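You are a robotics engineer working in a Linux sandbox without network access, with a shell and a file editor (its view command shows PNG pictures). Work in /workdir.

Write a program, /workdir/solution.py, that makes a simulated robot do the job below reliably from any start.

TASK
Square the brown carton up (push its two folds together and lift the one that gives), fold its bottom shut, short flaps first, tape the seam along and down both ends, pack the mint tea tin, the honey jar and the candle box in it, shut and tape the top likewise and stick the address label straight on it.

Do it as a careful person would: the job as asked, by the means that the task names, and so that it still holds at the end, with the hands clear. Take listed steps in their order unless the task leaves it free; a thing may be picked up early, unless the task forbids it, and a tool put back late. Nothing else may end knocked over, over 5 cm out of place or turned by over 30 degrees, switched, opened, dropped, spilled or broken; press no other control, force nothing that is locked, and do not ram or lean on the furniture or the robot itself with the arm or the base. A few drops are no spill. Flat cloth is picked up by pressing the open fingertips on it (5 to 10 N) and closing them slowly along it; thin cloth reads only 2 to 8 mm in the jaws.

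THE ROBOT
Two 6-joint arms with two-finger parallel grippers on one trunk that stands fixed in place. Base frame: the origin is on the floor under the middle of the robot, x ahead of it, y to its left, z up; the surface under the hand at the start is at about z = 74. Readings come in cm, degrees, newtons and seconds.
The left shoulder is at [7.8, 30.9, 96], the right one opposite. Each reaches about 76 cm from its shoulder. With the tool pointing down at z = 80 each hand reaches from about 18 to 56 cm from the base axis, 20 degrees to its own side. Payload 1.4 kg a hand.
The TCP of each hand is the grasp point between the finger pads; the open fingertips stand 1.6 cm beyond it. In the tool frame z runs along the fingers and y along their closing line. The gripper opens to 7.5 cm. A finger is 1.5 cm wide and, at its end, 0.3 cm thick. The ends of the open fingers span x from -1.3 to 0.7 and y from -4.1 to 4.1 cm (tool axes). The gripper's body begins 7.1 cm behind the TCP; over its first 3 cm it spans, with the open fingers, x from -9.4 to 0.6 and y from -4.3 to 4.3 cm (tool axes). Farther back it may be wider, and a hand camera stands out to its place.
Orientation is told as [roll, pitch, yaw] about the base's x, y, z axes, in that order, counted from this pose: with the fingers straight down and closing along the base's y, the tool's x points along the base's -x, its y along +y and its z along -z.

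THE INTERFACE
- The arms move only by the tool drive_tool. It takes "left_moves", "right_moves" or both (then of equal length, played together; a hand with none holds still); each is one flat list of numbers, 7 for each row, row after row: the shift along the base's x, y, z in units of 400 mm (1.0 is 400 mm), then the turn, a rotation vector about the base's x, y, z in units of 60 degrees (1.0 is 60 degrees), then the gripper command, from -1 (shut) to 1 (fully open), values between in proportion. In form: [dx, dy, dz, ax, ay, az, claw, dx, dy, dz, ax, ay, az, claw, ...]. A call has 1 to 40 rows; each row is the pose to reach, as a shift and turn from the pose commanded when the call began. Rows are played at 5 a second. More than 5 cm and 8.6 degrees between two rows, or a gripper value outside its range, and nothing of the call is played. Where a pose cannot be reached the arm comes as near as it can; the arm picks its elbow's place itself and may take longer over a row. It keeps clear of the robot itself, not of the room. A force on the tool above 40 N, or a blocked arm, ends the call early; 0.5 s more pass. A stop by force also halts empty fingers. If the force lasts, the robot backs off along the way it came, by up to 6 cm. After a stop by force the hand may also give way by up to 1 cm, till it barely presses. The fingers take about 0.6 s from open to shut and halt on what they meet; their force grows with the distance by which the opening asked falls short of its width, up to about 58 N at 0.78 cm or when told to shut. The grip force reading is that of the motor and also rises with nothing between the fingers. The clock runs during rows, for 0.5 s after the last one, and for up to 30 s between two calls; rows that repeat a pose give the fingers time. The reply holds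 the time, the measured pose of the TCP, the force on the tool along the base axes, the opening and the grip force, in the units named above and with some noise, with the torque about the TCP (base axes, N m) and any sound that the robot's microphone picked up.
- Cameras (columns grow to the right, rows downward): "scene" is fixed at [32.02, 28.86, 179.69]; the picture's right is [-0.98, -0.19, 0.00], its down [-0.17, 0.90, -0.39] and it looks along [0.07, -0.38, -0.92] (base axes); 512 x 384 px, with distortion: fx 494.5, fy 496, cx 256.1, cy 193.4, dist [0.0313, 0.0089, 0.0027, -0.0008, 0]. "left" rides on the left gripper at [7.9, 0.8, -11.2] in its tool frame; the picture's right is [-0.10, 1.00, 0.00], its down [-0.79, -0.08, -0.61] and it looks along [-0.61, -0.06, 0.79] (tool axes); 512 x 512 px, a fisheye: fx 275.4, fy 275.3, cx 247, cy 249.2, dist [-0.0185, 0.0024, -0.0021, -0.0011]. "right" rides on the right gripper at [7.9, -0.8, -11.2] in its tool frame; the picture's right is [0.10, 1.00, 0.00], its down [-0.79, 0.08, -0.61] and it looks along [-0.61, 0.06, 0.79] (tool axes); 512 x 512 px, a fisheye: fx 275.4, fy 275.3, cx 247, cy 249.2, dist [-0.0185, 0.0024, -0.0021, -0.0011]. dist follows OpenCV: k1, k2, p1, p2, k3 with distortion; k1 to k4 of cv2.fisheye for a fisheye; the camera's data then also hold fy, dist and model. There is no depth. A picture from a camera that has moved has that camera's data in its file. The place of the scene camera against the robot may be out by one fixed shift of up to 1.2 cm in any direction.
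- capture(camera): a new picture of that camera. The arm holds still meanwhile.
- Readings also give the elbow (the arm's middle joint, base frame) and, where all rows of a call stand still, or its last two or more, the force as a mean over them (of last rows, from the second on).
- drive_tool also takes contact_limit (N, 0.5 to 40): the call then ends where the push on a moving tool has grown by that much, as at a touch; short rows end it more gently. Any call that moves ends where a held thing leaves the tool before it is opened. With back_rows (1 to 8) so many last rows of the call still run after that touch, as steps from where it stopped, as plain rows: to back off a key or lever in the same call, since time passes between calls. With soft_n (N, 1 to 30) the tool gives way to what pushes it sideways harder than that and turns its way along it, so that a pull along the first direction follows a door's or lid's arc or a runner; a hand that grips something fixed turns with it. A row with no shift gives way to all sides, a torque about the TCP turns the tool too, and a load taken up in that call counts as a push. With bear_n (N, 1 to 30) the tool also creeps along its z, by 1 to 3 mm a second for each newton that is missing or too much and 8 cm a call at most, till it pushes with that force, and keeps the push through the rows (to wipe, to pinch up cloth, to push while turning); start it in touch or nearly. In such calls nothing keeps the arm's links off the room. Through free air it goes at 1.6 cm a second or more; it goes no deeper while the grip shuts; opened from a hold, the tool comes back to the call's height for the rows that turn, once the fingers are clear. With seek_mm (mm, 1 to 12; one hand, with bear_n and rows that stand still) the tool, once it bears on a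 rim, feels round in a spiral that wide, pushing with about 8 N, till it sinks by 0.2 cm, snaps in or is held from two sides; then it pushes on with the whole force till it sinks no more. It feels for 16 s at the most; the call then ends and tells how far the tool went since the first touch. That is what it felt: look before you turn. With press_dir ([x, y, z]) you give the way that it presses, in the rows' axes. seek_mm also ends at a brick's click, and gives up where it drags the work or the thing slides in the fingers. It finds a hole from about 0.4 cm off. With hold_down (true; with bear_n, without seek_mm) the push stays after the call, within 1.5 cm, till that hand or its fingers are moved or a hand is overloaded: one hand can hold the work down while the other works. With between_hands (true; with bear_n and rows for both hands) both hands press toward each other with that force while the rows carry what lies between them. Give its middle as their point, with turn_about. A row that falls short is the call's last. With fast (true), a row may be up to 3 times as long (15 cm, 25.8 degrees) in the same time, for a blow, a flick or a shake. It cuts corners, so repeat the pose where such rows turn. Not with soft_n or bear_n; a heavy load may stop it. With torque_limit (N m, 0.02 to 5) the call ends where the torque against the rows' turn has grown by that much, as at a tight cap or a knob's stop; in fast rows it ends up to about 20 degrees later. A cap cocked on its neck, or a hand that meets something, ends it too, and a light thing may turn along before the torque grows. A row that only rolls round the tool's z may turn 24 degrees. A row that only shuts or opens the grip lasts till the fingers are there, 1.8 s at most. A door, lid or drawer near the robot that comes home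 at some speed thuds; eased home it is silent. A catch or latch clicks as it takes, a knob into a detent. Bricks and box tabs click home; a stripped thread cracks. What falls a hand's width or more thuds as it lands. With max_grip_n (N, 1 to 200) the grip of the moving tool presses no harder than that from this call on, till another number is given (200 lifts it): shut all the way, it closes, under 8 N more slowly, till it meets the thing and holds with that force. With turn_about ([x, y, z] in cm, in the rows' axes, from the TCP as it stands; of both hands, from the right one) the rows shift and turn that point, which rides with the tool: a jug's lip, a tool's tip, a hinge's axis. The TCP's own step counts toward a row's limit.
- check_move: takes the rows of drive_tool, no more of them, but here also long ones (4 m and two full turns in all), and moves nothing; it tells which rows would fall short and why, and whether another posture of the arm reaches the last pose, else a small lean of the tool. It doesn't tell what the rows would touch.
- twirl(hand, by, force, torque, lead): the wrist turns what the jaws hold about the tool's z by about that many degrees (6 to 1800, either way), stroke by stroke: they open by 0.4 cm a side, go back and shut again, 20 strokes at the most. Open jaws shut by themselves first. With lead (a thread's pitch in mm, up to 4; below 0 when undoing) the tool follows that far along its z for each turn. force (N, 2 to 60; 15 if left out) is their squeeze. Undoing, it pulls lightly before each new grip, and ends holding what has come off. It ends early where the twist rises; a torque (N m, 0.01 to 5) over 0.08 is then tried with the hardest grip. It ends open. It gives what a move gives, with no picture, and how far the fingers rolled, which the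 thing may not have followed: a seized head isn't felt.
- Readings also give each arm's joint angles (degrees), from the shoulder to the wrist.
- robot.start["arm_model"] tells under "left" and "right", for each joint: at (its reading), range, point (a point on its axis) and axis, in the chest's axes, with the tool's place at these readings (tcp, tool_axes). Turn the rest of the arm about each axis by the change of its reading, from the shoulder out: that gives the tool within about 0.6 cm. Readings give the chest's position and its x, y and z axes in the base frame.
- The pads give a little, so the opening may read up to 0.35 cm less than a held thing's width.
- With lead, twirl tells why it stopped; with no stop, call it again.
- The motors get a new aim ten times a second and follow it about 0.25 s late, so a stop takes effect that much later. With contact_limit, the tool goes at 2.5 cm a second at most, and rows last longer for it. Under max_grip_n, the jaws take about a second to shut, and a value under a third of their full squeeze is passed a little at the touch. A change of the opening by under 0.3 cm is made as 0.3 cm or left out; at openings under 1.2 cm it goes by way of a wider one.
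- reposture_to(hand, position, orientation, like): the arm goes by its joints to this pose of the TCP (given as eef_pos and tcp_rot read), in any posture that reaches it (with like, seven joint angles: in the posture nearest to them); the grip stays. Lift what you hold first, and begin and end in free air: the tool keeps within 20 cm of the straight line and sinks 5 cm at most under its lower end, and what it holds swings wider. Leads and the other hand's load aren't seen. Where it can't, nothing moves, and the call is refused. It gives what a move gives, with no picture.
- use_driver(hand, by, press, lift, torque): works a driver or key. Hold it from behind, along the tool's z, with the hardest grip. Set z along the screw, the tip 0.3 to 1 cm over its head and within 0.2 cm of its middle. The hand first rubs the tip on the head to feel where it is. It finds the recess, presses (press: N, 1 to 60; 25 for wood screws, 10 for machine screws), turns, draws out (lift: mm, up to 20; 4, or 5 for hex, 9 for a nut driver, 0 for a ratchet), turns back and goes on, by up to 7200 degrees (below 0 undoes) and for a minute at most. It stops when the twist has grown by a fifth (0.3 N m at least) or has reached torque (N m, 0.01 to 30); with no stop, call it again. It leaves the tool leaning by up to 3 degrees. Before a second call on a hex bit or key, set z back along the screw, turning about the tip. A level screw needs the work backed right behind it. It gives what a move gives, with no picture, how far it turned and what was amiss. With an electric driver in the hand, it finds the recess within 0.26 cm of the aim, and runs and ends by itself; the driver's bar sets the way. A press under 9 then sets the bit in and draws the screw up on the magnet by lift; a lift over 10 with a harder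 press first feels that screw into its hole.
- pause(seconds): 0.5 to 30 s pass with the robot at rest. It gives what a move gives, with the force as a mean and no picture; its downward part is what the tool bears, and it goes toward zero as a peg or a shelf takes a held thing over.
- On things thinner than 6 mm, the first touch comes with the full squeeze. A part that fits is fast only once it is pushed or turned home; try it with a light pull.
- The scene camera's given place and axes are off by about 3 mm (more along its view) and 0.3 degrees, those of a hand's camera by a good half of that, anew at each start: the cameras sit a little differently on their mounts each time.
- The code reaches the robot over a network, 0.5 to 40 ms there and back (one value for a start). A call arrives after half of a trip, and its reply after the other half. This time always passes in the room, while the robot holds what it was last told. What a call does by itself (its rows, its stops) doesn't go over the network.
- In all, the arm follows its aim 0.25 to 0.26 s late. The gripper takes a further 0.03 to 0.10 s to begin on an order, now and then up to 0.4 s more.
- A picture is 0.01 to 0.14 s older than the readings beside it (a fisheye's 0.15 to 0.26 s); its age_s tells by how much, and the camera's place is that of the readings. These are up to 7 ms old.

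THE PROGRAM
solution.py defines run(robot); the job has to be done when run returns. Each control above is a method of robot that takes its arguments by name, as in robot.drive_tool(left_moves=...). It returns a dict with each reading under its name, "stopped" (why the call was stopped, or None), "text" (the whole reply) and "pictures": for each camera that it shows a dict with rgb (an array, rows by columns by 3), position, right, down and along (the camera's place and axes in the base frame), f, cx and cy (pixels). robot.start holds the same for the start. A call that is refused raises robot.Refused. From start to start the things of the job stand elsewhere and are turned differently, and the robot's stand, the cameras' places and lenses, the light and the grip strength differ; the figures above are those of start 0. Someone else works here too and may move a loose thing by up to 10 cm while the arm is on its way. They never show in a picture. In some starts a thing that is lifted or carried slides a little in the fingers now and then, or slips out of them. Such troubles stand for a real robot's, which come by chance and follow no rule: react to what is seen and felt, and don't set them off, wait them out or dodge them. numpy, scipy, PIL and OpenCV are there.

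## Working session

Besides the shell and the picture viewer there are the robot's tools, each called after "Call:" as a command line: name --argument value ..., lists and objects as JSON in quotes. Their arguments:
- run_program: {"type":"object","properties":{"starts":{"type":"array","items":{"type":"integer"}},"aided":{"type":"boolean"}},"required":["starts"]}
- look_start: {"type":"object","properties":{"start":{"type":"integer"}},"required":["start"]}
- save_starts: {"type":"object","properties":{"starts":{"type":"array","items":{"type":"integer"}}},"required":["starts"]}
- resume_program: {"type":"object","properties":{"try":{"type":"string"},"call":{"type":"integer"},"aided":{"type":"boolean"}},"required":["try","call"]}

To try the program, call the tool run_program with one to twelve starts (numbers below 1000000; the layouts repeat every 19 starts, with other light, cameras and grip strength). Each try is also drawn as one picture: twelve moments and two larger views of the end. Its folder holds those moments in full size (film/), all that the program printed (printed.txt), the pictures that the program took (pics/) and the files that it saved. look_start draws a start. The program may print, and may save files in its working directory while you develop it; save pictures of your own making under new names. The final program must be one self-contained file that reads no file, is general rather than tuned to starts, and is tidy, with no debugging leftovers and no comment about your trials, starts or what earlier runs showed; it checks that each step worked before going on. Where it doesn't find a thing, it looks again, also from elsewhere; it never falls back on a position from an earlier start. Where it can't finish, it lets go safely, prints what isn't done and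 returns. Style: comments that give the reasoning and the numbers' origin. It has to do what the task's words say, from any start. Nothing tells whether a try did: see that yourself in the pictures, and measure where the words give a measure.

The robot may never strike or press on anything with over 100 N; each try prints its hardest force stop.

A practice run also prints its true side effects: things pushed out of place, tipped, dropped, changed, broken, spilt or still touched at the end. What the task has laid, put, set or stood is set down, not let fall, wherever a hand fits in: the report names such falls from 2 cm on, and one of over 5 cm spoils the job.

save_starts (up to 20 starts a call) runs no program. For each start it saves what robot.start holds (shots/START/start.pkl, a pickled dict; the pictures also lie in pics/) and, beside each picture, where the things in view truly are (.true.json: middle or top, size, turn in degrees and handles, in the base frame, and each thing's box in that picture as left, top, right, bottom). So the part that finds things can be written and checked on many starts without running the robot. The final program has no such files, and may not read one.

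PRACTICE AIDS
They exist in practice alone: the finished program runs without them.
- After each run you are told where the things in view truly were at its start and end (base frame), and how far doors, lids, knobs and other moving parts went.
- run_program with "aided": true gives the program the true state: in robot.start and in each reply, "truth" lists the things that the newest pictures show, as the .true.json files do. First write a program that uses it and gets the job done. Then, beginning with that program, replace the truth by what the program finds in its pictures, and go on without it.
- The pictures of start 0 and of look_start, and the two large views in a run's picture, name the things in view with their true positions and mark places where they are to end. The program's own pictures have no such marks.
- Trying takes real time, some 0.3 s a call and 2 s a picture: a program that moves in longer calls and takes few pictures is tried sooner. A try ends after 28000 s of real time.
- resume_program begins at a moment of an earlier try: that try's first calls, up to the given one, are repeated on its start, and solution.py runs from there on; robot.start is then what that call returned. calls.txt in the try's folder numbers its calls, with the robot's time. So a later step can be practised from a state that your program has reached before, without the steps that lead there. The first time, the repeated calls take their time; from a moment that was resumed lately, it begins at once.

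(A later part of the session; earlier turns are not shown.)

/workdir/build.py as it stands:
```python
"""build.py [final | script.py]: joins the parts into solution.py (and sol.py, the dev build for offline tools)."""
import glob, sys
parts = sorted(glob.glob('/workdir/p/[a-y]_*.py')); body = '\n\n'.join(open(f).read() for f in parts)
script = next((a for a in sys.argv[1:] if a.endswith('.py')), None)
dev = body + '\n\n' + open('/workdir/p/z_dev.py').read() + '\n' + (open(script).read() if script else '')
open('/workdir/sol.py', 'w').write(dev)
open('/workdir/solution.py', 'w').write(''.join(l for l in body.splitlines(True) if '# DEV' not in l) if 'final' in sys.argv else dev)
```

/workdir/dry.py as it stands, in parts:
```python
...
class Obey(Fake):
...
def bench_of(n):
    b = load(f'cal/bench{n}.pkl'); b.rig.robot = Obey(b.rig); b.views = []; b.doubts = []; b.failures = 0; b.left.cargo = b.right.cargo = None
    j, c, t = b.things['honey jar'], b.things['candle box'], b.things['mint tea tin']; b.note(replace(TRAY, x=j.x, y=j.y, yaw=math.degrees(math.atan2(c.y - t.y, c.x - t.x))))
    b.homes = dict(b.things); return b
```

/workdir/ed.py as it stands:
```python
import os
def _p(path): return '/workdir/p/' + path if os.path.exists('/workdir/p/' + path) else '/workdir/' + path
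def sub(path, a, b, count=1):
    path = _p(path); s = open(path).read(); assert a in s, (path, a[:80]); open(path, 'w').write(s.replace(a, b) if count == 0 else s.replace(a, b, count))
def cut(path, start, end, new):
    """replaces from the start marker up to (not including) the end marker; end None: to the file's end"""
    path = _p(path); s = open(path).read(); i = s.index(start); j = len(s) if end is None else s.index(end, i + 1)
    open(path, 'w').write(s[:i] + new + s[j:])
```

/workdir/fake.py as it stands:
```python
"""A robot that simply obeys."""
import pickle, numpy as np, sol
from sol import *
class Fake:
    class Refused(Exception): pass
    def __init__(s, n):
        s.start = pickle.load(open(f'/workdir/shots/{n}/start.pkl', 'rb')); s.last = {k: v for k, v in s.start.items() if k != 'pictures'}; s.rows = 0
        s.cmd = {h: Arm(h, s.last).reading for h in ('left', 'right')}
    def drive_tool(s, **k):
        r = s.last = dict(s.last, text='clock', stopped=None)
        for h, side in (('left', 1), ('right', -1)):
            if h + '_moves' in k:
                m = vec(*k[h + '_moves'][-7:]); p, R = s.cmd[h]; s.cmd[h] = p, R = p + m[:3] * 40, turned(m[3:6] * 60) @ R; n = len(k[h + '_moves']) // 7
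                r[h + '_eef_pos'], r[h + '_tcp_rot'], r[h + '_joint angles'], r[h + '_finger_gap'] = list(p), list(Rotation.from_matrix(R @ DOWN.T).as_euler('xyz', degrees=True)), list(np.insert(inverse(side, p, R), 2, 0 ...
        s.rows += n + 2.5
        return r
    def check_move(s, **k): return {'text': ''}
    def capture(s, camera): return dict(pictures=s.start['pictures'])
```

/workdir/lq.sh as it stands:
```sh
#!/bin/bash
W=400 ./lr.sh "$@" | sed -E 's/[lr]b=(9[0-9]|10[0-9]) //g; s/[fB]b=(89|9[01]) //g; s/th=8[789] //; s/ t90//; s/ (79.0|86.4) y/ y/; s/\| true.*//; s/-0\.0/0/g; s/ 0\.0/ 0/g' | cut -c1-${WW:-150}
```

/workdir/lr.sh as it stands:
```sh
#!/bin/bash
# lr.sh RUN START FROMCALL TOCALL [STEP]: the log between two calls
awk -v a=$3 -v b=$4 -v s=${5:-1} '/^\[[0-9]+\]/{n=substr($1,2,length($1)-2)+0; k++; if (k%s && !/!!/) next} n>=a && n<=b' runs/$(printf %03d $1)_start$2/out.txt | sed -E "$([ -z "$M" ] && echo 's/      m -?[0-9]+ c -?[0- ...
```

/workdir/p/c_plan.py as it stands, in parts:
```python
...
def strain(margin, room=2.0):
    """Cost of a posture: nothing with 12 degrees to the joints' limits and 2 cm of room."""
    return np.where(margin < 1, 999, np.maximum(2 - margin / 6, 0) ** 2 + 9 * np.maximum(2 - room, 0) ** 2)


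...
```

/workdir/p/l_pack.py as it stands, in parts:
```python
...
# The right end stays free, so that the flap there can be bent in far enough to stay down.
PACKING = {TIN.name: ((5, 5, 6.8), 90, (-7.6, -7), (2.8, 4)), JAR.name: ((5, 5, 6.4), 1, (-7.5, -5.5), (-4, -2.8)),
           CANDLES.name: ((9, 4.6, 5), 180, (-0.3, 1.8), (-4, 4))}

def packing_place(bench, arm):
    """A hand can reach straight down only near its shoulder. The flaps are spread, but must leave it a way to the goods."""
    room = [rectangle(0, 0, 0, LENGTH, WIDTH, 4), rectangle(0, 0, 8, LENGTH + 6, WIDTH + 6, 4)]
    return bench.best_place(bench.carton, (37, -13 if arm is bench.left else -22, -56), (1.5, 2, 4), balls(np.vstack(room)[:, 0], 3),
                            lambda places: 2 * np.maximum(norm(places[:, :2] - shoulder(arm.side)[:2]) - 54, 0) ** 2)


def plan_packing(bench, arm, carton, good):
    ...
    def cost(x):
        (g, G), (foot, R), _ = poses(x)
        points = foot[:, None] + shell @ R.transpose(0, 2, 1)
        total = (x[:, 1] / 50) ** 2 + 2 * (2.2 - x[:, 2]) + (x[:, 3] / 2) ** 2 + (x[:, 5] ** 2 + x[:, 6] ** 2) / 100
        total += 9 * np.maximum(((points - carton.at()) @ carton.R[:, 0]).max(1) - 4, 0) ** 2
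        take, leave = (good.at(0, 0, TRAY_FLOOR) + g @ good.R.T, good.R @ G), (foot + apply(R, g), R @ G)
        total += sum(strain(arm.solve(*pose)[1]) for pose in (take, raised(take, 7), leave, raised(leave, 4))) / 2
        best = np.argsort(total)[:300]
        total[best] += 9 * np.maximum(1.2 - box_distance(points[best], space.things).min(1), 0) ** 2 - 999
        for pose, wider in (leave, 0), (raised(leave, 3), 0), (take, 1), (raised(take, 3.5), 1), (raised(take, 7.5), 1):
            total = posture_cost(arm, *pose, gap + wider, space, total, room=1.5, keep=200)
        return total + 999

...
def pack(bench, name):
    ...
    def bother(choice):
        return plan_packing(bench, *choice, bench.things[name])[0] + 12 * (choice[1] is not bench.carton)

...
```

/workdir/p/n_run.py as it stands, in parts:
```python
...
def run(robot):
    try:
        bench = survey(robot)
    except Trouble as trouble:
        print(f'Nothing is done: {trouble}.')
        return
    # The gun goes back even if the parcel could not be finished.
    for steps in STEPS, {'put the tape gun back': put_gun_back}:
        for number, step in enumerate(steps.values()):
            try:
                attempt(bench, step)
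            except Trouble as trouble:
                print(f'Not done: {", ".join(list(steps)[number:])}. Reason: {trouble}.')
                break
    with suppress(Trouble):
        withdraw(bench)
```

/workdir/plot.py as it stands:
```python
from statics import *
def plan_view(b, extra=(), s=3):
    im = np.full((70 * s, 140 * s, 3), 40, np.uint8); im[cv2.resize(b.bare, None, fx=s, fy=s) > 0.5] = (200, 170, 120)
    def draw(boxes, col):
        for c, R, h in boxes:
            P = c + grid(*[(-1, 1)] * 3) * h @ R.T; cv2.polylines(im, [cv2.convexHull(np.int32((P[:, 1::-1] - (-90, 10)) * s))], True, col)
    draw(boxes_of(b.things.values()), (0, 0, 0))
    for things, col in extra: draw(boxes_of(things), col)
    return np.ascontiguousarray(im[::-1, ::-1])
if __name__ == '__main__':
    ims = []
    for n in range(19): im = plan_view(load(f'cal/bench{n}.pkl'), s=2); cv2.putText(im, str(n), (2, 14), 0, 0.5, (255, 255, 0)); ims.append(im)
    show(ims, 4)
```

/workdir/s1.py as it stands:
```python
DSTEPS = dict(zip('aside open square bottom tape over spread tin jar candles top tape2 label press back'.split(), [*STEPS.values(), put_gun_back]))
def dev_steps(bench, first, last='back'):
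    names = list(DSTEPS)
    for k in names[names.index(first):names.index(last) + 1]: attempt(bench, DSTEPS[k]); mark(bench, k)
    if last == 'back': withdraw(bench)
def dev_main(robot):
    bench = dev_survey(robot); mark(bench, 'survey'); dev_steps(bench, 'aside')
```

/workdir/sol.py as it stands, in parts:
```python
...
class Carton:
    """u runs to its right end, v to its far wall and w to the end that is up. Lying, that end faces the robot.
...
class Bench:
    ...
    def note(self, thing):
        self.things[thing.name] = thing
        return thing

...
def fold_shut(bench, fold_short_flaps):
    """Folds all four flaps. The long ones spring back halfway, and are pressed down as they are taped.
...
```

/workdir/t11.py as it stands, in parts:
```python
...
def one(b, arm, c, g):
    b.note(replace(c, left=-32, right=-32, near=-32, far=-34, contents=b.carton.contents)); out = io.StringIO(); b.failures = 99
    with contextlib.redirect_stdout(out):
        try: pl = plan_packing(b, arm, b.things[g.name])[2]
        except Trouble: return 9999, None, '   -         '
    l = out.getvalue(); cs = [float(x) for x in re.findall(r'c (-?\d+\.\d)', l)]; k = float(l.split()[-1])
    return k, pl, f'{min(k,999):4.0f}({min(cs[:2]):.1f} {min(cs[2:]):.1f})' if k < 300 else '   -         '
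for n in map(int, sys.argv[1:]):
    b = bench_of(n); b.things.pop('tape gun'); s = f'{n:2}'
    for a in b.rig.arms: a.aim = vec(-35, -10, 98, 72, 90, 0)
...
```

```bash
cd /workdir; sed -i 's/return np.where(margin < 1, 999, /return np.where(margin < 1, 999 - 5 * margin, /' p/c_plan.py; ./lq.sh 111 30 962 1028 2 | cut -c1-135 | sed 's/ ft=-31//; s/ Bt=-31//'
```

```text
[963] l 41.1 -11.3 79.2 e 0.1 0.2 0.3 gap 4.58 | rt=-32 44.7 -6.1 y-47
[967] l 38.8 -9.2 97.2 e 0.1 0.3 -0.4 | lt=-33 rt=-32 44.7 -6.1 y-47
  LOOK candle box 41.2 -11.2 -145.4  moved -0.2 0.6 1.8 score 0.65 err 0.2 0.4 0 1.6
MARK candles call 969 cpu 63 clock None
  tips left cost 9 [[0.31, -0.81, -0.5], [0.35, -0.54, -0.77]]
  tips right cost 23 [[05, 0.64, -0.77], [0.11, 0.33, -0.94]]
  tips left cost 9 [[0.31, -0.81, -0.5], [0.35, -0.54, -0.77]]
  tips right cost 23 [[05, 0.64, -0.77], [0.11, 0.33, -0.94]]
[973] l 30.5 5.9 88.8 e 0.2 -0.1 0.1 | lt=-33 44.7 -6.1 y-47
[977] l 30.4 5.9 88.8 e 0.2 0 0 | rt=-32 lt=-33 44.7 -6.1 y-47
[981] r 47.9 -27.1 89.4 e 0.1 -0.1 0.3 | rt=-32 lt=-33 44.7 -6.1 y-47
[985] r 47.9 -27.1 89.4 e 0 0.1 0 | rt=-32 lt=-33 44.7 -6.1 y-47
[989] l 31.5 3.4 87.9 e 0.1 -0.1 0.2 | r 47.4 -24.9 88.0 e 0.1 -0.1 -0.2 | rt=-32 lt=-33 44.7 -6.1 y-47
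[993] l 32.1 2.6 88.4 e -0.1 0 -0.1 | r 46.6 -23.7 88.6 e 0.1 0.1 0 | rt=-24 lt=-33 44.7 -6.1 y-47
[997] l 32.7 1.7 88.7 e 0.2 0 0.3 | r 45.7 -22.6 88.9 e -0.3 0.1 0.2 | rt=-8 lt=-23 44.7 -6.2 y-48
[1001] l 33.3 0.9 88.9 e -0.1 -0.3 0.2 | r 45.0 -21.5 89.3 e -0.1 0.1 0 | rt=4 lt=-14 44.7 -6.2 y-48
[1005] l 33.9 0.1 89.2 e 0 0 0 | r 44.2 -20.4 89.3 e 0.1 0.1 0 | rt=16 lt=-6 44.7 -6.2 y-48
[1009] l 34.5 -0.7 89.3 e -0.1 0.2 -0.4 | r 43.4 -19.3 89.0 e 0.1 -0.1 -0.1 | rt=27 lt=2 44.7 -6.2 y-48
[1013] l 35.0 -1.6 89.2 e -0.2 0.1 -0.3 | r 42.7 -18.2 88.4 e 0 -0.4 -0.1 | rt=40 lt=13 44.7 -6.2 y-48
[1017] l 35.6 -2.4 89.0 e -0.1 0 -0.3 | r 42.1 -17.4 87.6 e -0.1 -0.3 -0.2 | rt=56 lt=24 44.7 -6.2 y-48
[1021] l 36.1 -3.1 88.6 e 0 0.2 -0.4 | r 41.6 -16.7 86.5 e 0.1 0 0.1 | rt=67 lt=34 44.7 -6.2 y-48
[1025] l 36.6 -3.8 88.1 e 0.1 0.3 -0.2 | r 41.2 -16.2 85.2 e 0 0 0 | rt=80 lt=44 44.7 -6.2 y-48
```

```bash
cd /workdir; python3 build.py s1.py; cat > t12.py <<'E'
from dry import *
import re
sol.flaps_text = lambda: ''; sol.flap_angle = lambda v, c, n, a, b: (getattr(c, n), 1); Obey.pause = lambda s, **k: None
for n in map(int, sys.argv[1:]):
    s = f'{n:2}'
    for pl in (lambda b: packing_place(b, b.left), top_place):
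        b = bench_of(n)
        for k in ('mint tea tin', 'honey jar', 'candle box', 'tape gun'): b.things.pop(k)
        b.note(Carton(0,0,0,under=90)); out = io.StringIO()
        with contextlib.redirect_stdout(out):
            c = b.note(replace(pl(b), left=-32, right=-32, near=-32, far=-33))
            try: fold_shut(b, fold_short_top_flaps)
            except Trouble as e: print('  tips x cost', '!' + str(e)[:20].replace(' ', '_'))
        s += f' | {c.x:.0f} {c.y:.0f} {c.yaw:.0f}: ' + ' '.join(f'{l.split()[3]:>2}' for l in out.getvalue().splitlines() if l.startswith('  tips'))[6:]
    print(s, flush=True)
E
time (python3 t12.py 0 1 2 3 4 5 6 7 8 9 > /tmp/a & python3 t12.py 10 11 12 13 14 15 16 17 18 > /tmp/b; wait); cat /tmp/a /tmp/b
```

```text
 0 | 36 -16 -55:  9 12  6  2 | 38 -21 -57: 11 22  6  3
 1 | 37 -14 -55:  9 21  7  3 | 38 -25 -61: 11 24  4  3
 2 | 37 -13 -55:  9 26  9  3 | 39 -21 -57: 10 34  7  3
 3 | 35 -16 -56:  9 19  8  2 | 39 -21 -56: 10 24  7  3
 4 | 35 -19 -60: 10 11  5  3 | 39 -21 -56: 10 23  4  3
 5 | 37 -13 -56:  9 25  6  3 | 38 -20 -57: 11 14  3  3
 6 | 37 -13 -55:  8 16  5  2 | 39 -20 -57: 10 21  4  3
 7 | 34 -16 -52:  7 25  7  2 | 37 -25 -60: 11 17  4  4
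 8 | 35 -16 -54:  9 22  4  2 | 39 -20 -57: 11 26  3  3
 9 | 37 -13 -56:  9 29 13  3 | 37 -25 -61: 11 31  4  3
10 | 36 -16 -56:  9 25  8  3 | 39 -21 -57: 10 28  6  3
11 | 37 -13 -56:  9 25 14  4 | 39 -21 -58: 10 34  4  4
12 | 37 -13 -56:  9 18  5  3 | 39 -20 -57: 11 14  3  3
13 | 37 -13 -56:  9 26 11  4 | 39 -21 -57: 11 34  7  4
14 | 38 -14 -57: 10 17  4  3 | 37 -22 -59: 10 25  3  3
15 | 35 -18 -53:  8 25  7  2 | 38 -21 -57: 10 28  7  3
16 | 37 -13 -56:  9 19 10  3 | 38 -21 -57: 11 23  7  3
17 | 38 -13 -56:  9 26  9  3 | 39 -19 -56:  9 24  6  3
18 | 37 -13 -56: 10 26  8  3 | 41 -21 -57: 11 18  3  3
real	2m46.083s
user	5m16.636s
sys	0m6.301s
```

```bash
cd /workdir; python3 - <<'E'
from ed import *
sub('l_pack.py','(-7.5, -5.5), (-4, -2.8)','(-7.5, -6.2), (-4, -2.8)')
sub('l_pack.py','(-0.3, 1.8), (-4, 4))}','(-0.8, 0.8), (-4, 4))}')
sub('l_pack.py','.max(1) - 4, 0) ** 2','.max(1) - 3.3, 0) ** 2')
E
python3 build.py s1.py; sed -i 's/cs = packing_place(b), b.best_place.*/cs = [packing_place(b, a) for a in b.rig.arms]/; s/b = bench_of(n); b.things.pop/b = bench_of(n); b.note(Carton(0,0,0,under=90)); b.things.pop/; s/plan_packing(b, arm, b.things\[g.name\])\[2\]/plan_packing(b, arm, b.carton, b.things[g.name])[3]/' t11.py; sed -i "s/if k < 300 else/+ (l[l.index('[')+1:l.index(']')].split()[4][:-2].rjust(5) if g is CANDLES else '') if k < 300 else/" t11.py
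time (python3 t11.py 0 1 2 3 4 5 6 7 8 9 > /tmp/a & python3 t11.py 10 11 12 13 14 15 16 17 18 > /tmp/b; wait); cat /tmp/a /tmp/b
```

```text
 0 |   1(1.5 2.2)   3(1.2 3.6) |  13(0.5 1.4)   3(1.2 1.5) | 143(-0.1 -0.7)   -6   5(1.2 1.6)    5
 1 |   1(1.5 2.9)   3(1.3 1.4) |   6(1.0 2.3)   2(1.3 1.8) |  36(0.7 0.4)  116   9(0.7 1.8)   64
 2 |  28(0.1 0.6)   2(1.4 1.9) |   8(0.8 1.8)   3(1.3 1.5) |  17(0.4 1.7) -128  70(0.2 0.1) -103
 3 |  27(0.1 0.7)   2(1.4 1.5) |   9(0.7 2.9)   3(1.4 2.0) |  18(0.4 2.8) -122  22(0.7 1.4)  -88
 4 |   2(1.5 3.0)   3(1.4 3.9) |  20(0.2 1.2)   4(1.3 1.4) |  95(-0.1 -0.5)   99   7(1.0 1.2)   81
 5 |   1(1.5 2.8)   5(1.1 4.3) |  11(0.5 1.6)  30(0.2 3.2) |  17(0.4 2.4)   48   -         
 6 |   1(1.4 2.2)   9(0.7 3.3) |   7(0.9 1.5)   7(0.9 2.9) |  37(0.4 0.4)  -75   6(0.9 2.4)   86
 7 |   1(1.4 1.5)   1(1.4 2.7) |   7(0.8 3.7)   4(1.2 2.4) |  11(0.8 2.1)  -89   -         
 8 |   1(1.4 2.5)   3(1.4 4.1) |  15(0.3 1.8)   3(1.2 3.5) | 108(0.0 -0.8)  -56   6(1.1 1.7)   65
 9 |  25(0.1 0.7)   1(1.5 2.2) |   5(1.0 1.5)   3(1.4 1.6) |  11(0.7 2.8)  -67 214(-0.0 -1.3)  -65
10 |  19(1.2 0.2)   1(1.5 2.3) |  19(0.3 1.1)   3(1.4 2.5) |  46(0.2 -0.1) -116  14(1.2 0.7)   -9
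11 |   1(1.4 3.2)  19(0.2 1.9) |   7(0.8 2.5)   6(1.2 1.4) |  15(0.4 1.5)  -53  11(0.8 1.3)   10
12 |   1(1.4 2.4)   -          |  10(0.8 1.1)  14(0.5 2.2) |  19(0.2 2.3) -127   8(1.1 2.4)   70
13 |   1(1.5 2.5)  11(0.7 2.7) |   4(1.1 1.4)   4(1.3 1.6) |  11(0.7 1.6)  -48   6(1.1 2.3)   77
14 |  36(0.1 0.2)   1(1.4 2.1) |   7(0.8 1.9)   3(1.4 1.6) |  18(0.3 1.5) -105  14(0.8 1.3)  -82
15 |  48(0.8 -0.3)   1(1.5 2.2) |  12(0.6 1.0)   3(1.3 1.6) |  16(0.5 2.3) -109  14(0.6 2.4)  101
16 |   1(1.5 2.2)   5(1.3 3.6) |   4(1.0 3.4)   4(1.2 3.6) |  24(0.5 0.7)  -60   8(1.0 2.1)   96
17 |   2(1.4 1.7)   9(0.8 3.4) |  11(0.7 1.0)   6(1.3 1.3) |  13(0.6 1.8)  -75   7(0.8 2.0)  -49
18 |   1(1.4 2.1)   4(1.3 3.6) |   6(0.9 1.6)   4(1.2 3.5) |  28(0.3 0.7)   89   9(0.9 2.8)   71
real	0m42.718s
user	1m20.410s
sys	0m0.271s
```

```bash
cd /workdir; sed -i 's/+ 12 \* (choice\[1\] is not/+ 8 * (choice[1] is not/' p/l_pack.py; python3 build.py s1.py; time (python3 t2.py 0 4 9 > /tmp/a & python3 t2.py 2 7 15 > /tmp/b; wait); cat /tmp/a /tmp/b
```

```text
0 57s  @40,-30,-89(2) @42,-63,18(2) asid| @41,-30,-89(2) 12/2 open| @38,-20,-55(0) 12 7 7 8 5 squa| @38,-21,-56(0) 4 2/2 bott| @38,-20,-56(0) 0 0 tape| @38,-21,-56(0) 0 @36,-16,-56(10) 4 over| 1/1 spre| @36,-16,-54(11) @37,-22,-56(0) 1 1 2 3 2 tin| @35,-16,-55(11) @37,-22,-56(0) 11 11 4 3 4 jar| @36,-16,-54(11) @37,-21,-55(0) 131 137 132 5 8990 5 cand| 3/7 top| @37,-20,-57(6) 0 0 tape| 4 2272 labe| 2 pres| back|
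4 61s  @39,-32,-87(3) @35,-66,29(6) asid| @38,-32,-87(3) 14/4 open| @38,-21,-56(0) 27 9 1 9 1 squa| @38,-21,-56(0) 6 3/2 bott| @38,-21,-56(0) 0 0 tape| @38,-21,-56(0) 0 @34,-18,-61(30) 3 over| 1/2 spre| @35,-18,-59(30) @37,-22,-56(0) 1 2 2 4 2 tin| @34,-18,-60(30) @37,-22,-55(0) 15 13 3 2 2 jar| @35,-18,-60(30) @37,-21,-56(0) 83 91 72 10 8817 8 cand| 3/5 top| @39,-20,-56(26) 0 1 0/0 tape| 0 2060 labe| 2 pres| back|
9 59s  @37,-26,-92(0) @33,-63,10(0) asid| @37,-26,-92(0) 17/12 open| @36,-24,-59(14) 16 10 4 11 3 squa| @36,-25,-59(14) 7 3/2 bott| @36,-24,-59(14) 0 0 tape| @36,-24,-59(14) 0 @37,-13,-55(0) 3 over| 1/1 spre| @36,-13,-55(0) @36,-22,-55(0) 26 20 1 1 1 tin| @37,-12,-55(0) @37,-22,-56(0) 6 6 3 3 3 jar| @36,-13,-55(0) @37,-21,-55(0) 16 12 190 178 13 cand| 3/11 top| @37,-24,-60(5) 0 2 6/3 tape| 14 1029 labe| 23 pres| back|
2 56s  @39,-25,-91(2) @44,-60,31(4) asid| @39,-25,-92(2) 14/16 open| @38,-21,-54(9) 12 8 1 9 1 squa| @38,-20,-55(9) 4 2/2 bott| @38,-21,-54(9) 0 0 tape| @38,-21,-54(9) 0 @36,-13,-54(0) 4 over| 1/1 spre| @36,-13,-55(0) @36,-22,-56(0) 25 23 1 1 1 tin| @36,-13,-55(0) @37,-22,-55(0) 9 8 4 4 3 jar| @36,-13,-55(0) @37,-22,-55(0) 17 20 68 62 19 cand| 2/8 top| @38,-20,-56(3) 0 1 4/1 tape| 4 2249 labe| 2 pres| back|
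7 59s  @37,-32,-84(4) @23,-63,21(11) asid| @37,-32,-84(4) 17/9 open| @38,-22,-57(18) 28 9 5 11 3 squa| @38,-22,-57(18) 5 3/2 bott| @38,-22,-57(18) 0 0 tape| @38,-22,-57(18) 0 @34,-15,-51(7) 3 over| 1/1 spre| @34,-15,-50(7) @36,-22,-56(0) 1 1 3 1 1 tin| @34,-15,-51(7) @36,-22,-56(0) 6 6 3 4 5 jar| @34,-15,-50(7) @36,-22,-56(0) 15 15 362 343 11 cand| 2/7 top| @37,-24,-60(9) 0 2 10/2 tape| 26 1058 labe|   !! RETRY the left arm cannot reach [ 36. -28.  88.] ['press_label', 'travel']   !! RETRY the left arm cannot reach [ 36. -28.  88.] ['press_label', 'travel']   !! RETRY the left arm cannot reach [ 36. -28.  88.] ['press_label', 'travel']   !! RETRY the left arm cannot reach [ 36. -28.  88.] ['press_label', 'travel']   !! RETRY the left arm cannot reach [ 36. -28.  88.] ['press_label', 'travel'] !! the left arm cannot reach [ 36. -28.  88.] ['attempt', 'attempt', 'press_label', 'travel']
15 59s  @40,-32,-89(2) @39,-68,10(5) asid| @40,-32,-89(2) 12/5 open| @37,-22,-56(0) 13 8 8 10 4 squa| @38,-22,-55(0) 5 3/2 bott| @37,-22,-56(0) 0 0 tape| @37,-22,-55(0) 0 @33,-17,-43(33) 3 over| 1/1 spre| @33,-17,-42(33) @37,-21,-56(0) 47 37 2 1 2 tin| @34,-17,-54(17) @37,-21,-55(0) 7 13 4 4 3 jar| @34,-17,-54(17) @37,-21,-56(0) 15 14 18 15 14 cand| 3/4 top| @38,-20,-56(5) 0 1 17/1 tape| 2 2183 labe| 1 pres| back|
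real	2m58.622s
user	5m48.268s
sys	0m2.885s
```

```bash
cd /workdir && wc -l p/*.py && cat p/m_label.py p/n_run.py && cat s1.py
```

```text
   222 p/a_base.py
   270 p/b_robot.py
   298 p/c_plan.py
    92 p/d_calib.py
   174 p/e_things.py
   164 p/f_see.py
   168 p/g_bench.py
   121 p/h_gun.py
   399 p/i_square.py
   155 p/j_flaps.py
   251 p/k_tape.py
   116 p/l_pack.py
    80 p/m_label.py
   114 p/n_run.py
   105 p/z_dev.py
  2729 total
# ---------------------------------------------------------------- the label

LABEL_LENGTH, LABEL_HEIGHT = 11.4, 7.5


def label_pose(point, yaw, pitch, x):
    """The fingertips at this point, one above and one under a label that runs along yaw. x: turn in its plane, and a half turn."""
    return tip_at(point, rz(yaw) @ ry(pitch) @ rz(x[..., 0]) @ rx(180 * (x[..., 1] > 0)) @ frame(X, Y))


def lay_label(bench):
    """Peels the label off by its free end, and rolls it onto the top from the far end on."""
    rig, carton, plan, reach = bench.rig, bench.look(bench.carton, *bench.rig.arms, aim=True), [], LABEL_LENGTH - 1.4

    def laying(yaw, angle, x):
        """The label hangs about 12 degrees below the fingers' line. It lies on the near flap, as the leaflet shows it."""
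        end = carton.at(0, -2.8, TOP) + rz(yaw) @ X * LABEL_LENGTH / 2
        return label_pose(end + rz(yaw) @ ry(angle) @ X * -reach, yaw, 36, x)

    def taking(label, x, back=0, up=0):
        return label_pose(label.at(1.2 - LABEL_LENGTH / 2 - back, 0, LABEL_HEIGHT + up), label.yaw, x[..., 2], x)

    def hover(label):
        options = []
        for arm, yaw in ((bench.left, carton.yaw), (bench.right, carton.yaw + 180)):
            space = bench.space(LABEL.name, 'carton').plus(work=label.boxes() + carton.boxes()).beside(rig.other(arm))

            def cost(x):
                total = (x[:, 0] / 25) ** 2 + ((x[:, 2] - 12) / 8) ** 2 + 3 * (arm is bench.right)
                for pose in (taking(label, x), taking(label, x, 4), taking(label, x, 10, 6), laying(yaw, 48, x), laying(yaw, 9, x)):
                    total = posture_cost(arm, *pose, 1.5, space, total, room=1, keep=100)
                return total

            x, least = search(cost, (-45, -1, 8), (45, 1, 32), 400, 2)
            cost(x[None]); print('  label', arm.name, x, '%.0f' % least)  # DEV
            options.append((least, arm, yaw, x))
        plan[:] = least, arm, yaw, x = min(options, key=lambda option: option[0])
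        if least > 100:
            raise Trouble('no hand can bring the label to the carton')
        return {arm: taking(label, x, 4)}

    for arm in rig.arms:
        park(rig, arm, bench.space())
    label = bench.approach(LABEL.name, hover, gap=2.2)
    _, arm, yaw, x = plan
    rig.move(arm, taking(label, x, 3.5))
    rig.settle(arm)
    rig.move(arm, taking(label, x), step=0.6, steer=[arm])
    rig.jaws(arm, 0, max_grip_n=15)
    rig.move(arm, taking(label, x, 3, 1.5), taking(label, x, 10, 6))
    # The label's far end, hanging down.
    p, R = laying(yaw, 48, x)
    arm.held = balls((carton.at(0, -2.8, TOP) + grid([LABEL_LENGTH / 2], [-3, 3], [0]) @ rz(-yaw) - p) @ R, 1)
    travel(rig, arm, raised((p, R), 4), bench.space())
    rig.settle(arm)
    rig.move(arm, *[laying(yaw, angle, x) for angle in np.linspace(48, 4.5, 12)], step=0.7)
    arm.let_go()
    rig.jaws(arm, 1.2)
    for back, up in ((1.5, 0.3), (2.5, 0.5), (3, 4)):
        rig.shift(arm, rz(yaw) @ vec(-back, 0, up))
    x, y, z = carton.at(0, -2.8, TOP)
    bench.note(replace(STUCK_LABEL, x=x, y=y, z=z, yaw=yaw))


def press_label(bench):
    """Presses the label down from the end that was laid first; the open fingers bear on both its halves at once."""
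    rig, arm, carton = bench.rig, bench.left, bench.carton
    park(rig, bench.right, bench.space())
    label = bench.look(bench.things[STUCK_LABEL.name], arm, aim=True)
    across = carton.R @ np.array([ry(lean) @ rz(flip) @ DOWN for lean, flip in grid(range(-50, 51, 5), (0, 180))])
    space, spots = bench.space('carton').plus(work=carton.boxes()), np.linspace(4.4, -4.4, 5)
    pose = plan_tips(rig, {arm: label.at}, spots[::4], lambda *_: space, {arm: lambda _: across}, 3.5)[arm]
    travel(rig, arm, raised(pose(spots[0]), 3), bench.space(), gap=3.5)
    for u in spots:
        rig.move(arm, raised(pose(u), 1.5), pose(u), *[(*pose(u), -Z * push) for push in (5, 10, 10, 10, 10, 3)], raised(pose(u), 1.5))
    rig.shift(arm, 4 * Z)
    label = bench.look(label, arm, aim=True)
    u, v, _ = (label.at() - carton.at()) @ carton.R
    if abs(wrap(label.yaw - carton.yaw, 180)) > 8 or abs(u) > 5 or abs(v) > 4.2:
        raise Trouble('the label does not lie straight on the top')
# ---------------------------------------------------------------- the job

def bottom_place(bench):
    # There has to be room for the carton to be sheared both ways, and behind it for a hand and for it to be tipped over.
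    room = [grid([-15, 15], [-5, 5], [3, 20]), grid([-11, -4, 4, 11], [14], [0.1]), grid([-11, -4, 4, 11], [19], [13])]
    return work_place(bench, Carton(0, 0, 0), balls(np.vstack(room), 2))


def top_place(bench):
    room = rectangle(0, 0, 15, LENGTH + 8, WIDTH + 8, 4)[:, 0]
    return work_place(bench, Carton(0, 0, 0, under=90), balls(room, 4))


def square_up(bench):
    open_carton(bench)
    stand_up(bench, bottom_place(bench))
    set_square(bench)


def fold_short_bottom_flaps(bench):
    """They are bent far into the carton, so that they stay level and the long ones can pass over them."""
    bend_until(bench, SHORT, 156, lambda angles: angles >= 87)
    return carry(bench, bottom_place(bench), [bench.left])


def fold_bottom(bench):
    if bench.carton.lying:
        square_up(bench)
    fold_shut(bench, fold_short_bottom_flaps)


def turn_over(bench):
    if not bench.carton.under:
        slide(bench, bottom_place(bench))
        tip_over(bench)
    stand_up(bench, packing_place(bench, bench.left))


def fold_top(bench):
    # From here on the fingers bear on the flaps over the goods, and need not keep clear of those.
    bench.note(replace(bench.carton, contents=()))
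    fold_shut(bench, fold_short_top_flaps)


def put_gun_back(bench):
    move_gun(bench, bench.homes[GUN.name])


STEPS = {'make room beside the carton': lambda bench: lay_gun_aside(bench, flat_place(bench)),
         'open the carton': open_carton,
         'square it up': square_up,
         'fold its bottom': fold_bottom,
         'tape its bottom': lambda bench: tape_seam(bench, bottom_place(bench)),
         'turn it over': turn_over,
         'spread its top flaps': spread_flaps,
         **{f'pack the {good.name}': lambda bench, name=good.name: pack(bench, name) for good in GOODS},
         'fold the top': fold_top,
         'tape the top': lambda bench: tape_seam(bench, top_place(bench)),
         'lay the label on': lay_label,
         'press the label down': press_label}


def survey(robot):
    """Calibrates the arms and finds all things. If one is missing, it looks again from other sides."""
    rig = Rig(robot)
    cameras = calibration_views(rig)
    fit_rig(rig, cameras)
    for way in (Z, Z - 0.4 * X, Z + 0.4 * Y):
        bench = Bench(rig)
        try:
            cameras += bench.survey_pictures(way)
            bench.find_all(cameras)
            return bench
        except Trouble as trouble:
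            print('  !! SURVEY', trouble)  # DEV
            last = trouble
    raise last


def attempt(bench, step):
    """Runs a step. Each step starts from what it sees, so after a failure it can be run again."""
    for bench.failures in range(5):
        try:
            if bench.failures:
                withdraw(bench)
            if bench.doubts:
                bench.settle_doubt(skew=8)
            if bench.failures and not bench.carton.lying and not bench.carton.taped:
                inspect(bench, LONG + SHORT, *bench.rig.arms)
            return step(bench)
        except Trouble as trouble:
            print('  !! RETRY', trouble, [f.name for f in traceback.extract_tb(trouble.__traceback__)][1:])  # DEV
            last = trouble
    with suppress(Trouble):
        withdraw(bench)
    raise last


def run(robot):
    try:
        bench = survey(robot)
    except Trouble as trouble:
        print(f'Nothing is done: {trouble}.')
        return
    # The gun goes back even if the parcel could not be finished.
    for steps in STEPS, {'put the tape gun back': put_gun_back}:
        for number, step in enumerate(steps.values()):
            try:
                attempt(bench, step)
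            except Trouble as trouble:
                print(f'Not done: {", ".join(list(steps)[number:])}. Reason: {trouble}.')
                break
    with suppress(Trouble):
        withdraw(bench)
DSTEPS = dict(zip('aside open square bottom tape over spread tin jar candles top tape2 label press back'.split(), [*STEPS.values(), put_gun_back]))
def dev_steps(bench, first, last='back'):
    names = list(DSTEPS)
    for k in names[names.index(first):names.index(last) + 1]: attempt(bench, DSTEPS[k]); mark(bench, k)
    if last == 'back': withdraw(bench)
def dev_main(robot):
    bench = dev_survey(robot); mark(bench, 'survey'); dev_steps(bench, 'aside')
```

```bash
cd /workdir && cat p/g_bench.py && cat t2.py && cat sm.sh
```

```text
# ---------------------------------------------------------------- the bench: what is known about the table

class Bench:
    """The robot with what it has seen of the table."""

    def __init__(self, rig):
        self.rig, self.left, self.right = rig, rig.left, rig.right
        self.things = {}         # by name, all that stands on the table
        self.homes = {}          # the same as it was first seen
        self.gun_place = None    # where the tape gun lies between its uses
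        self.doubts = []         # how else the carton may stand, while a step is under way
        self.failures = 0        # of the step that is under way
        self.views = []          # the latest look
        self.bare = None         # for each square cm, the distance to the table's edge or to something unknown

    @property
    def carton(self):
        return self.things['carton']

    def note(self, thing):
        self.things[thing.name] = thing
        return thing

    def others(self, *names):
        return [thing for thing in self.things.values() if thing.name not in names]

    def space(self, *without):
        return Space(BODY + [TABLE_TOP] + boxes_of(self.others(*without)))

    def bare_at(self, points):
        x, y = np.clip(np.round(points[..., :2] - (10, -90)).astype(int), 0, (69, 139)).T
        return self.bare[x, y].T

    def view(self, arm, target, space, way=None, distance=36.0):
        """A hand camera's picture of the target, if possible from this direction."""
        rig = self.rig
        space = space.beside(rig.other(arm))
        blockers = link_boxes(-arm.side, rig.other(arm).q, 0) + BODY

        def poses(x):
            sight = rz(x[:, 0]) @ ry(90 + x[:, 1])
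            # The fingers cover the picture's lower half; what lies 12 degrees off the tool's axis is in the clear.
            R = sight @ rz(x[:, 2]) @ ry(12)
            eye = target - sight[..., 2] * x[:, 3:]
            return eye - R @ (EYE * (1, arm.side, 1)), R, eye

        def cost(x):
            p, R, eye = poses(x)
            q = arm.solve(p, R)[0]
            wish = ((x[:, 3] - distance) / 6) ** 2 + (norm(q - arm.aim) / 120) ** 2
            wish += 12 * (1 - unit(eye - target) @ (Z if way is None else unit(way)))
            line = target + np.linspace(0.2, 1, 6)[:, None, None] * (eye - target)
            return posture_cost(arm, p, R, arm.grip, space, wish + 5 * (box_distance(line, blockers).min(0) < 4), room=4, keep=120)

        x, least = search(cost, (-180, 25, -180, 0.7 * distance), (180, 90, 180, 1.4 * distance), 2500, 3)
        if least > 200:
            raise Trouble(f'the {arm.name} camera cannot be brought to bear')
        p, R, _ = poses(x[None])
        travel(rig, arm, (p[0], R[0]), space, hold=3)
        return rig.capture(arm.name)

    def look(self, model, *arms, aim=False, least=0.25, **more):
        """Finds a thing that should be where the model has it, but may have been moved by a hand's breadth.

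        The first pictures are taken from where the arms stand, unless aim is set. more: other fields to fit.
        """
        doubts, others = [guess for guess in self.doubts if guess.name == model.name], self.others(model.name)
        for way, turn in ((Z + 0.5 * Y, 30), (Z - 0.5 * X, 60), (Z + 0.5 * X, 90)):
            space = self.space(model.name).plus(boxes_of([model, *doubts]))
            cameras = [self.view(arm, model.at(), space, way * (1, arm.side, 1)) if aim else self.rig.capture(arm.name) for arm in arms]
            self.views = [View(camera, self.rig) for camera in cameras + [self.rig.capture('scene')]]
            found, score = locate(self.views, model, 0, 8, others, **more)
            fits = [locate(self.views, model, 12, turn, others, **more)]
            fits += [locate(self.views, guess, 12, turn, others, skew=min(guess.skew / 4, 12)) for guess in doubts]
            moved, better = max(fits, key=lambda fit: fit[1])
            if better > score + 0.05:
                found, score = moved, better
            report(self, model, found, score, fits)  # DEV
            if score > least:
                self.doubts = [] if doubts else self.doubts
                return self.note(found)
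            aim = True
        raise Trouble(f'the {model.name} is not to be seen')

    def settle_doubt(self, **more):
        """Looks whether the carton has come to stand as was hoped, or is still as it was."""
        hoped, self.doubts = self.doubts[0], [self.carton]
        self.note(hoped)
        return self.look(hoped, *self.rig.arms, aim=True, **more)

    def approach(self, name, poses, gap, **more):
        """Brings the hands to poses(thing), {arm: pose}, and sees from there where the thing is now."""
        for _ in range(4):
            thing = self.things[name]
            planned = poses(thing)
            bring(self.rig, planned, self.space(), gap, hold=3)
            seen = self.look(thing, *planned, **more)
            there = all(norm(arm.goal[0] - pose[0]) < 0.1 for arm, pose in planned.items())
            if there and norm(seen.at() - thing.at()) < 1.5 and abs(seen.yaw - thing.yaw) < 9:
                return seen
        raise Trouble(f'the {name} does not stay where it is')

    def best_place(self, thing, wish, give, room, extra=lambda places: 0):
        """The thing at the place (x, y, yaw) that comes nearest to the wish and leaves it room.

        give: by how much each may miss the wish at a cost of 1. room: balls, in the thing's frame and with their height
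        above the table, that have to be free; those on the table also have to lie on its bare top.
        """
        boxes = BODY + boxes_of(self.others(thing.name))

        def cost(places):
            points = point_of(*places.T[:2], TABLE)[:, None] + room[:, :3] @ rz(-places[:, 2])
            lack = np.maximum(room[:, 3] - box_distance(points, boxes), 0).max(1)
            off = np.maximum(1 - self.bare_at(points[:, room[:, 2] == 0]) / 2, 0).mean(1)
            return norm((places - wish) / give) ** 2 + 9 * lack ** 2 + 40 * off + extra(places)

        (x, y, yaw), least = search(cost, vec(*wish) - 4 * vec(*give), vec(*wish) + 4 * vec(*give), 1500, 4)
        print('  place', thing.name, fmt((x, y, yaw)), 'cost %.1f' % least)  # DEV
        return replace(thing, x=x, y=y, yaw=yaw)

    def survey_pictures(self, way):
        """Pictures of each arm's side of the table, from this direction."""
        cameras = []
        for arm, targets in ((self.left, ((36, 16), (42, -8))), (self.right, ((40, -26), (38, -54)))):
            cameras += [self.view(arm, vec(*target, TABLE + 3), UNSEEN, way, 42) for target in targets]
            park(self.rig, arm, UNSEEN)
        return cameras

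    def find_all(self, cameras):
        """Finds everything, in the parts of the table that the arms can work in. The last four cameras look from above."""
        rig, views = self.rig, [View(camera, self.rig) for camera in cameras]

        def find(model, where, far, turn, least=0.3, **more):
            guess = replace(model, **dict(zip(('x', 'y', 'yaw'), where)))
            region = guess.at() + grid([-1, 0, 1], [-1, 0, 1], [0]) * far * 0.7
            # Each part of the region is searched in the views that show it best.
            quality = np.array([view.sees(region, []) * unit(view.camera.p - region)[:, 2] / norm(view.camera.p - region) for view in views])
            found = locate([views[i] for i in np.unique(np.argsort(-quality, 0)[:2])], guess, far, turn, self.others(model.name), **more)[0]
            found, score = locate(views, found, 0, min(turn, 10), self.others(model.name), **more)
            if score < least:
                raise Trouble(f'the {model.name} is not to be seen')
            return self.note(found)

        # Matching pictures with one another leaves the height of the whole open by a centimetre or two; the label settles it.
        label = find(LABEL, (50, 14, 0), 24, 50, z=2)
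        drop = Z * (label.z - TABLE)
        rig.scene_shift, rig.left.shift, rig.right.shift = rig.scene_shift - drop, rig.left.shift - drop, rig.right.shift - drop
        for camera in cameras:
            camera.place(rig)
        self.note(replace(label, z=TABLE))
        find(LEAFLET, (60, -17, 0), 20, 20)
        find(GUN, (40, -54, 0), 22, 50)
        find(Carton(0, 0, 0, FLAT, lying=1), (38, -24, -95), 20, 40, least=0.2)
        candles, tin = find(CANDLES, (36, 16, 0), 26, 90), find(TIN, (36, 16, 0), 26, 45)
        middle, row = (candles.at() + tin.at()) / 2, candles.at() - tin.at()
        jar = find(JAR, (*middle[:2], 0), 12, 0, least=0.25)
        # The tray's rim hardly shows against the table, but the goods stand in a row along its middle.
        find(TRAY, (jar.x, jar.y, math.degrees(math.atan2(row[1], row[0]))), 0, 5, least=0)
        self.map_table(views)
        self.homes = dict(self.things)

    def map_table(self, views):
        """Bare table is what looks like wood from some side, or lies under a known thing."""
        cells = grid(range(10, 80), range(-90, 50), [TABLE]).reshape(70, 140, 3)
        wood = np.sort([view.tint_match(cells, 0)[0] for view in views], 0)[-2] > 0.55
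        known = box_distance(cells + Z, boxes_of(self.others('carton'))) < 2.5
        bare = cv2.morphologyEx(np.uint8((wood | known) & (cells[..., 0] > 16)), cv2.MORPH_CLOSE, np.ones((3, 3)))
        self.bare = cv2.distanceTransform(np.pad(bare, 1), cv2.DIST_L2, 3)[1:-1, 1:-1]
from dry import *
import copy, re, traceback
sol.check_tape = lambda b: b.note(replace(b.carton, taped=True)); sol.View = lambda *a: None; sol.sight_gun = lambda v, c, f: c; Dev.pics.append(Dev); sol.flaps_text = lambda: ''; sol.flap_angle = lambda v, c, n, a, b: (getattr(c, n), 1); Obey.pause = lambda s, **k: None
ims = []; V = '-v' in sys.argv; last = next((a for a in sys.argv[1:] if a in DSTEPS), 'back')
for n in [int(a) for a in sys.argv[1:] if a.isdigit()]:
    b = bench_of(n); t0 = time.process_time(); b0 = copy.copy(b); b0.things = dict(b.things); shown = []; out = io.StringIO()
    def mk(b, k):
        print('MARK', k, '%.0f' % (time.process_time() - t0))
        if k in ('open', 'square', 'spread'): shown.append(([b.things['tape gun'], b.carton], {'open': (255, 0, 0), 'square': (0, 0, 255), 'spread': (0, 140, 0)}[k]))
    sol.mark = mk
    with contextlib.redirect_stdout(out):
        try: dev_steps(b, 'aside', last)
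        except Trouble as e: print('!!', e, [f.name for f in traceback.extract_tb(e.__traceback__)][2:])
    L = out.getvalue().splitlines()
    if V: print('\n'.join(l for l in L if 'FLAPS' not in l and 'roller' not in l))
    else:
        s = ''; cur = {}
        for l in L:
            if l.startswith('  tips'): w = l.split(); cur[w[1]] = w[3]
            elif l.startswith('  place'): s += ' @' + ','.join(x.split('.')[0] for x in l.split()[-5:-2]) + '(%.0f)' % float(l.split()[-1])
            elif re.search(r' (hand|pack|label) .*\] ', l): s += ' ' + l.split()[-1]
            elif l.startswith('MARK'): s += (' ' + '/'.join(cur.values()) if cur else '') + ' ' + l.split()[1][:4] + '|'; cur = {}
            elif l.strip().startswith('!!'): s += ' ' + l
        print(n, '%.0fs' % (time.process_time() - t0), s, flush=True)
    ims.append(plan_view(b0, shown, 2))
show(ims, 4)
#!/bin/bash
# sm.sh RUN [STARTS]: marks and retries
r=$(printf %03d $1); shift
for d in $(ls -d runs/${r}_start* | sort -V); do s=${d##*start}; if [ $# -gt 0 ] && [[ ! " $* " =~ " $s " ]]; then continue; fi
echo "== $s: $(grep -a "^MARK" $d/out.txt | awk '{printf "%s:%s ", $2, $4}')"
awk '/^\[[0-9]+\]/{n=$1} /^MARK/{m=$2} /RETRY|Error|^NOT DONE/{print "   ", m, n, substr($0, 1, 250)}' $d/out.txt | sed 's/  !! RETRY//; s/hand out of reach, approached as far as the arm can//' | head -${H:-8}
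done
```

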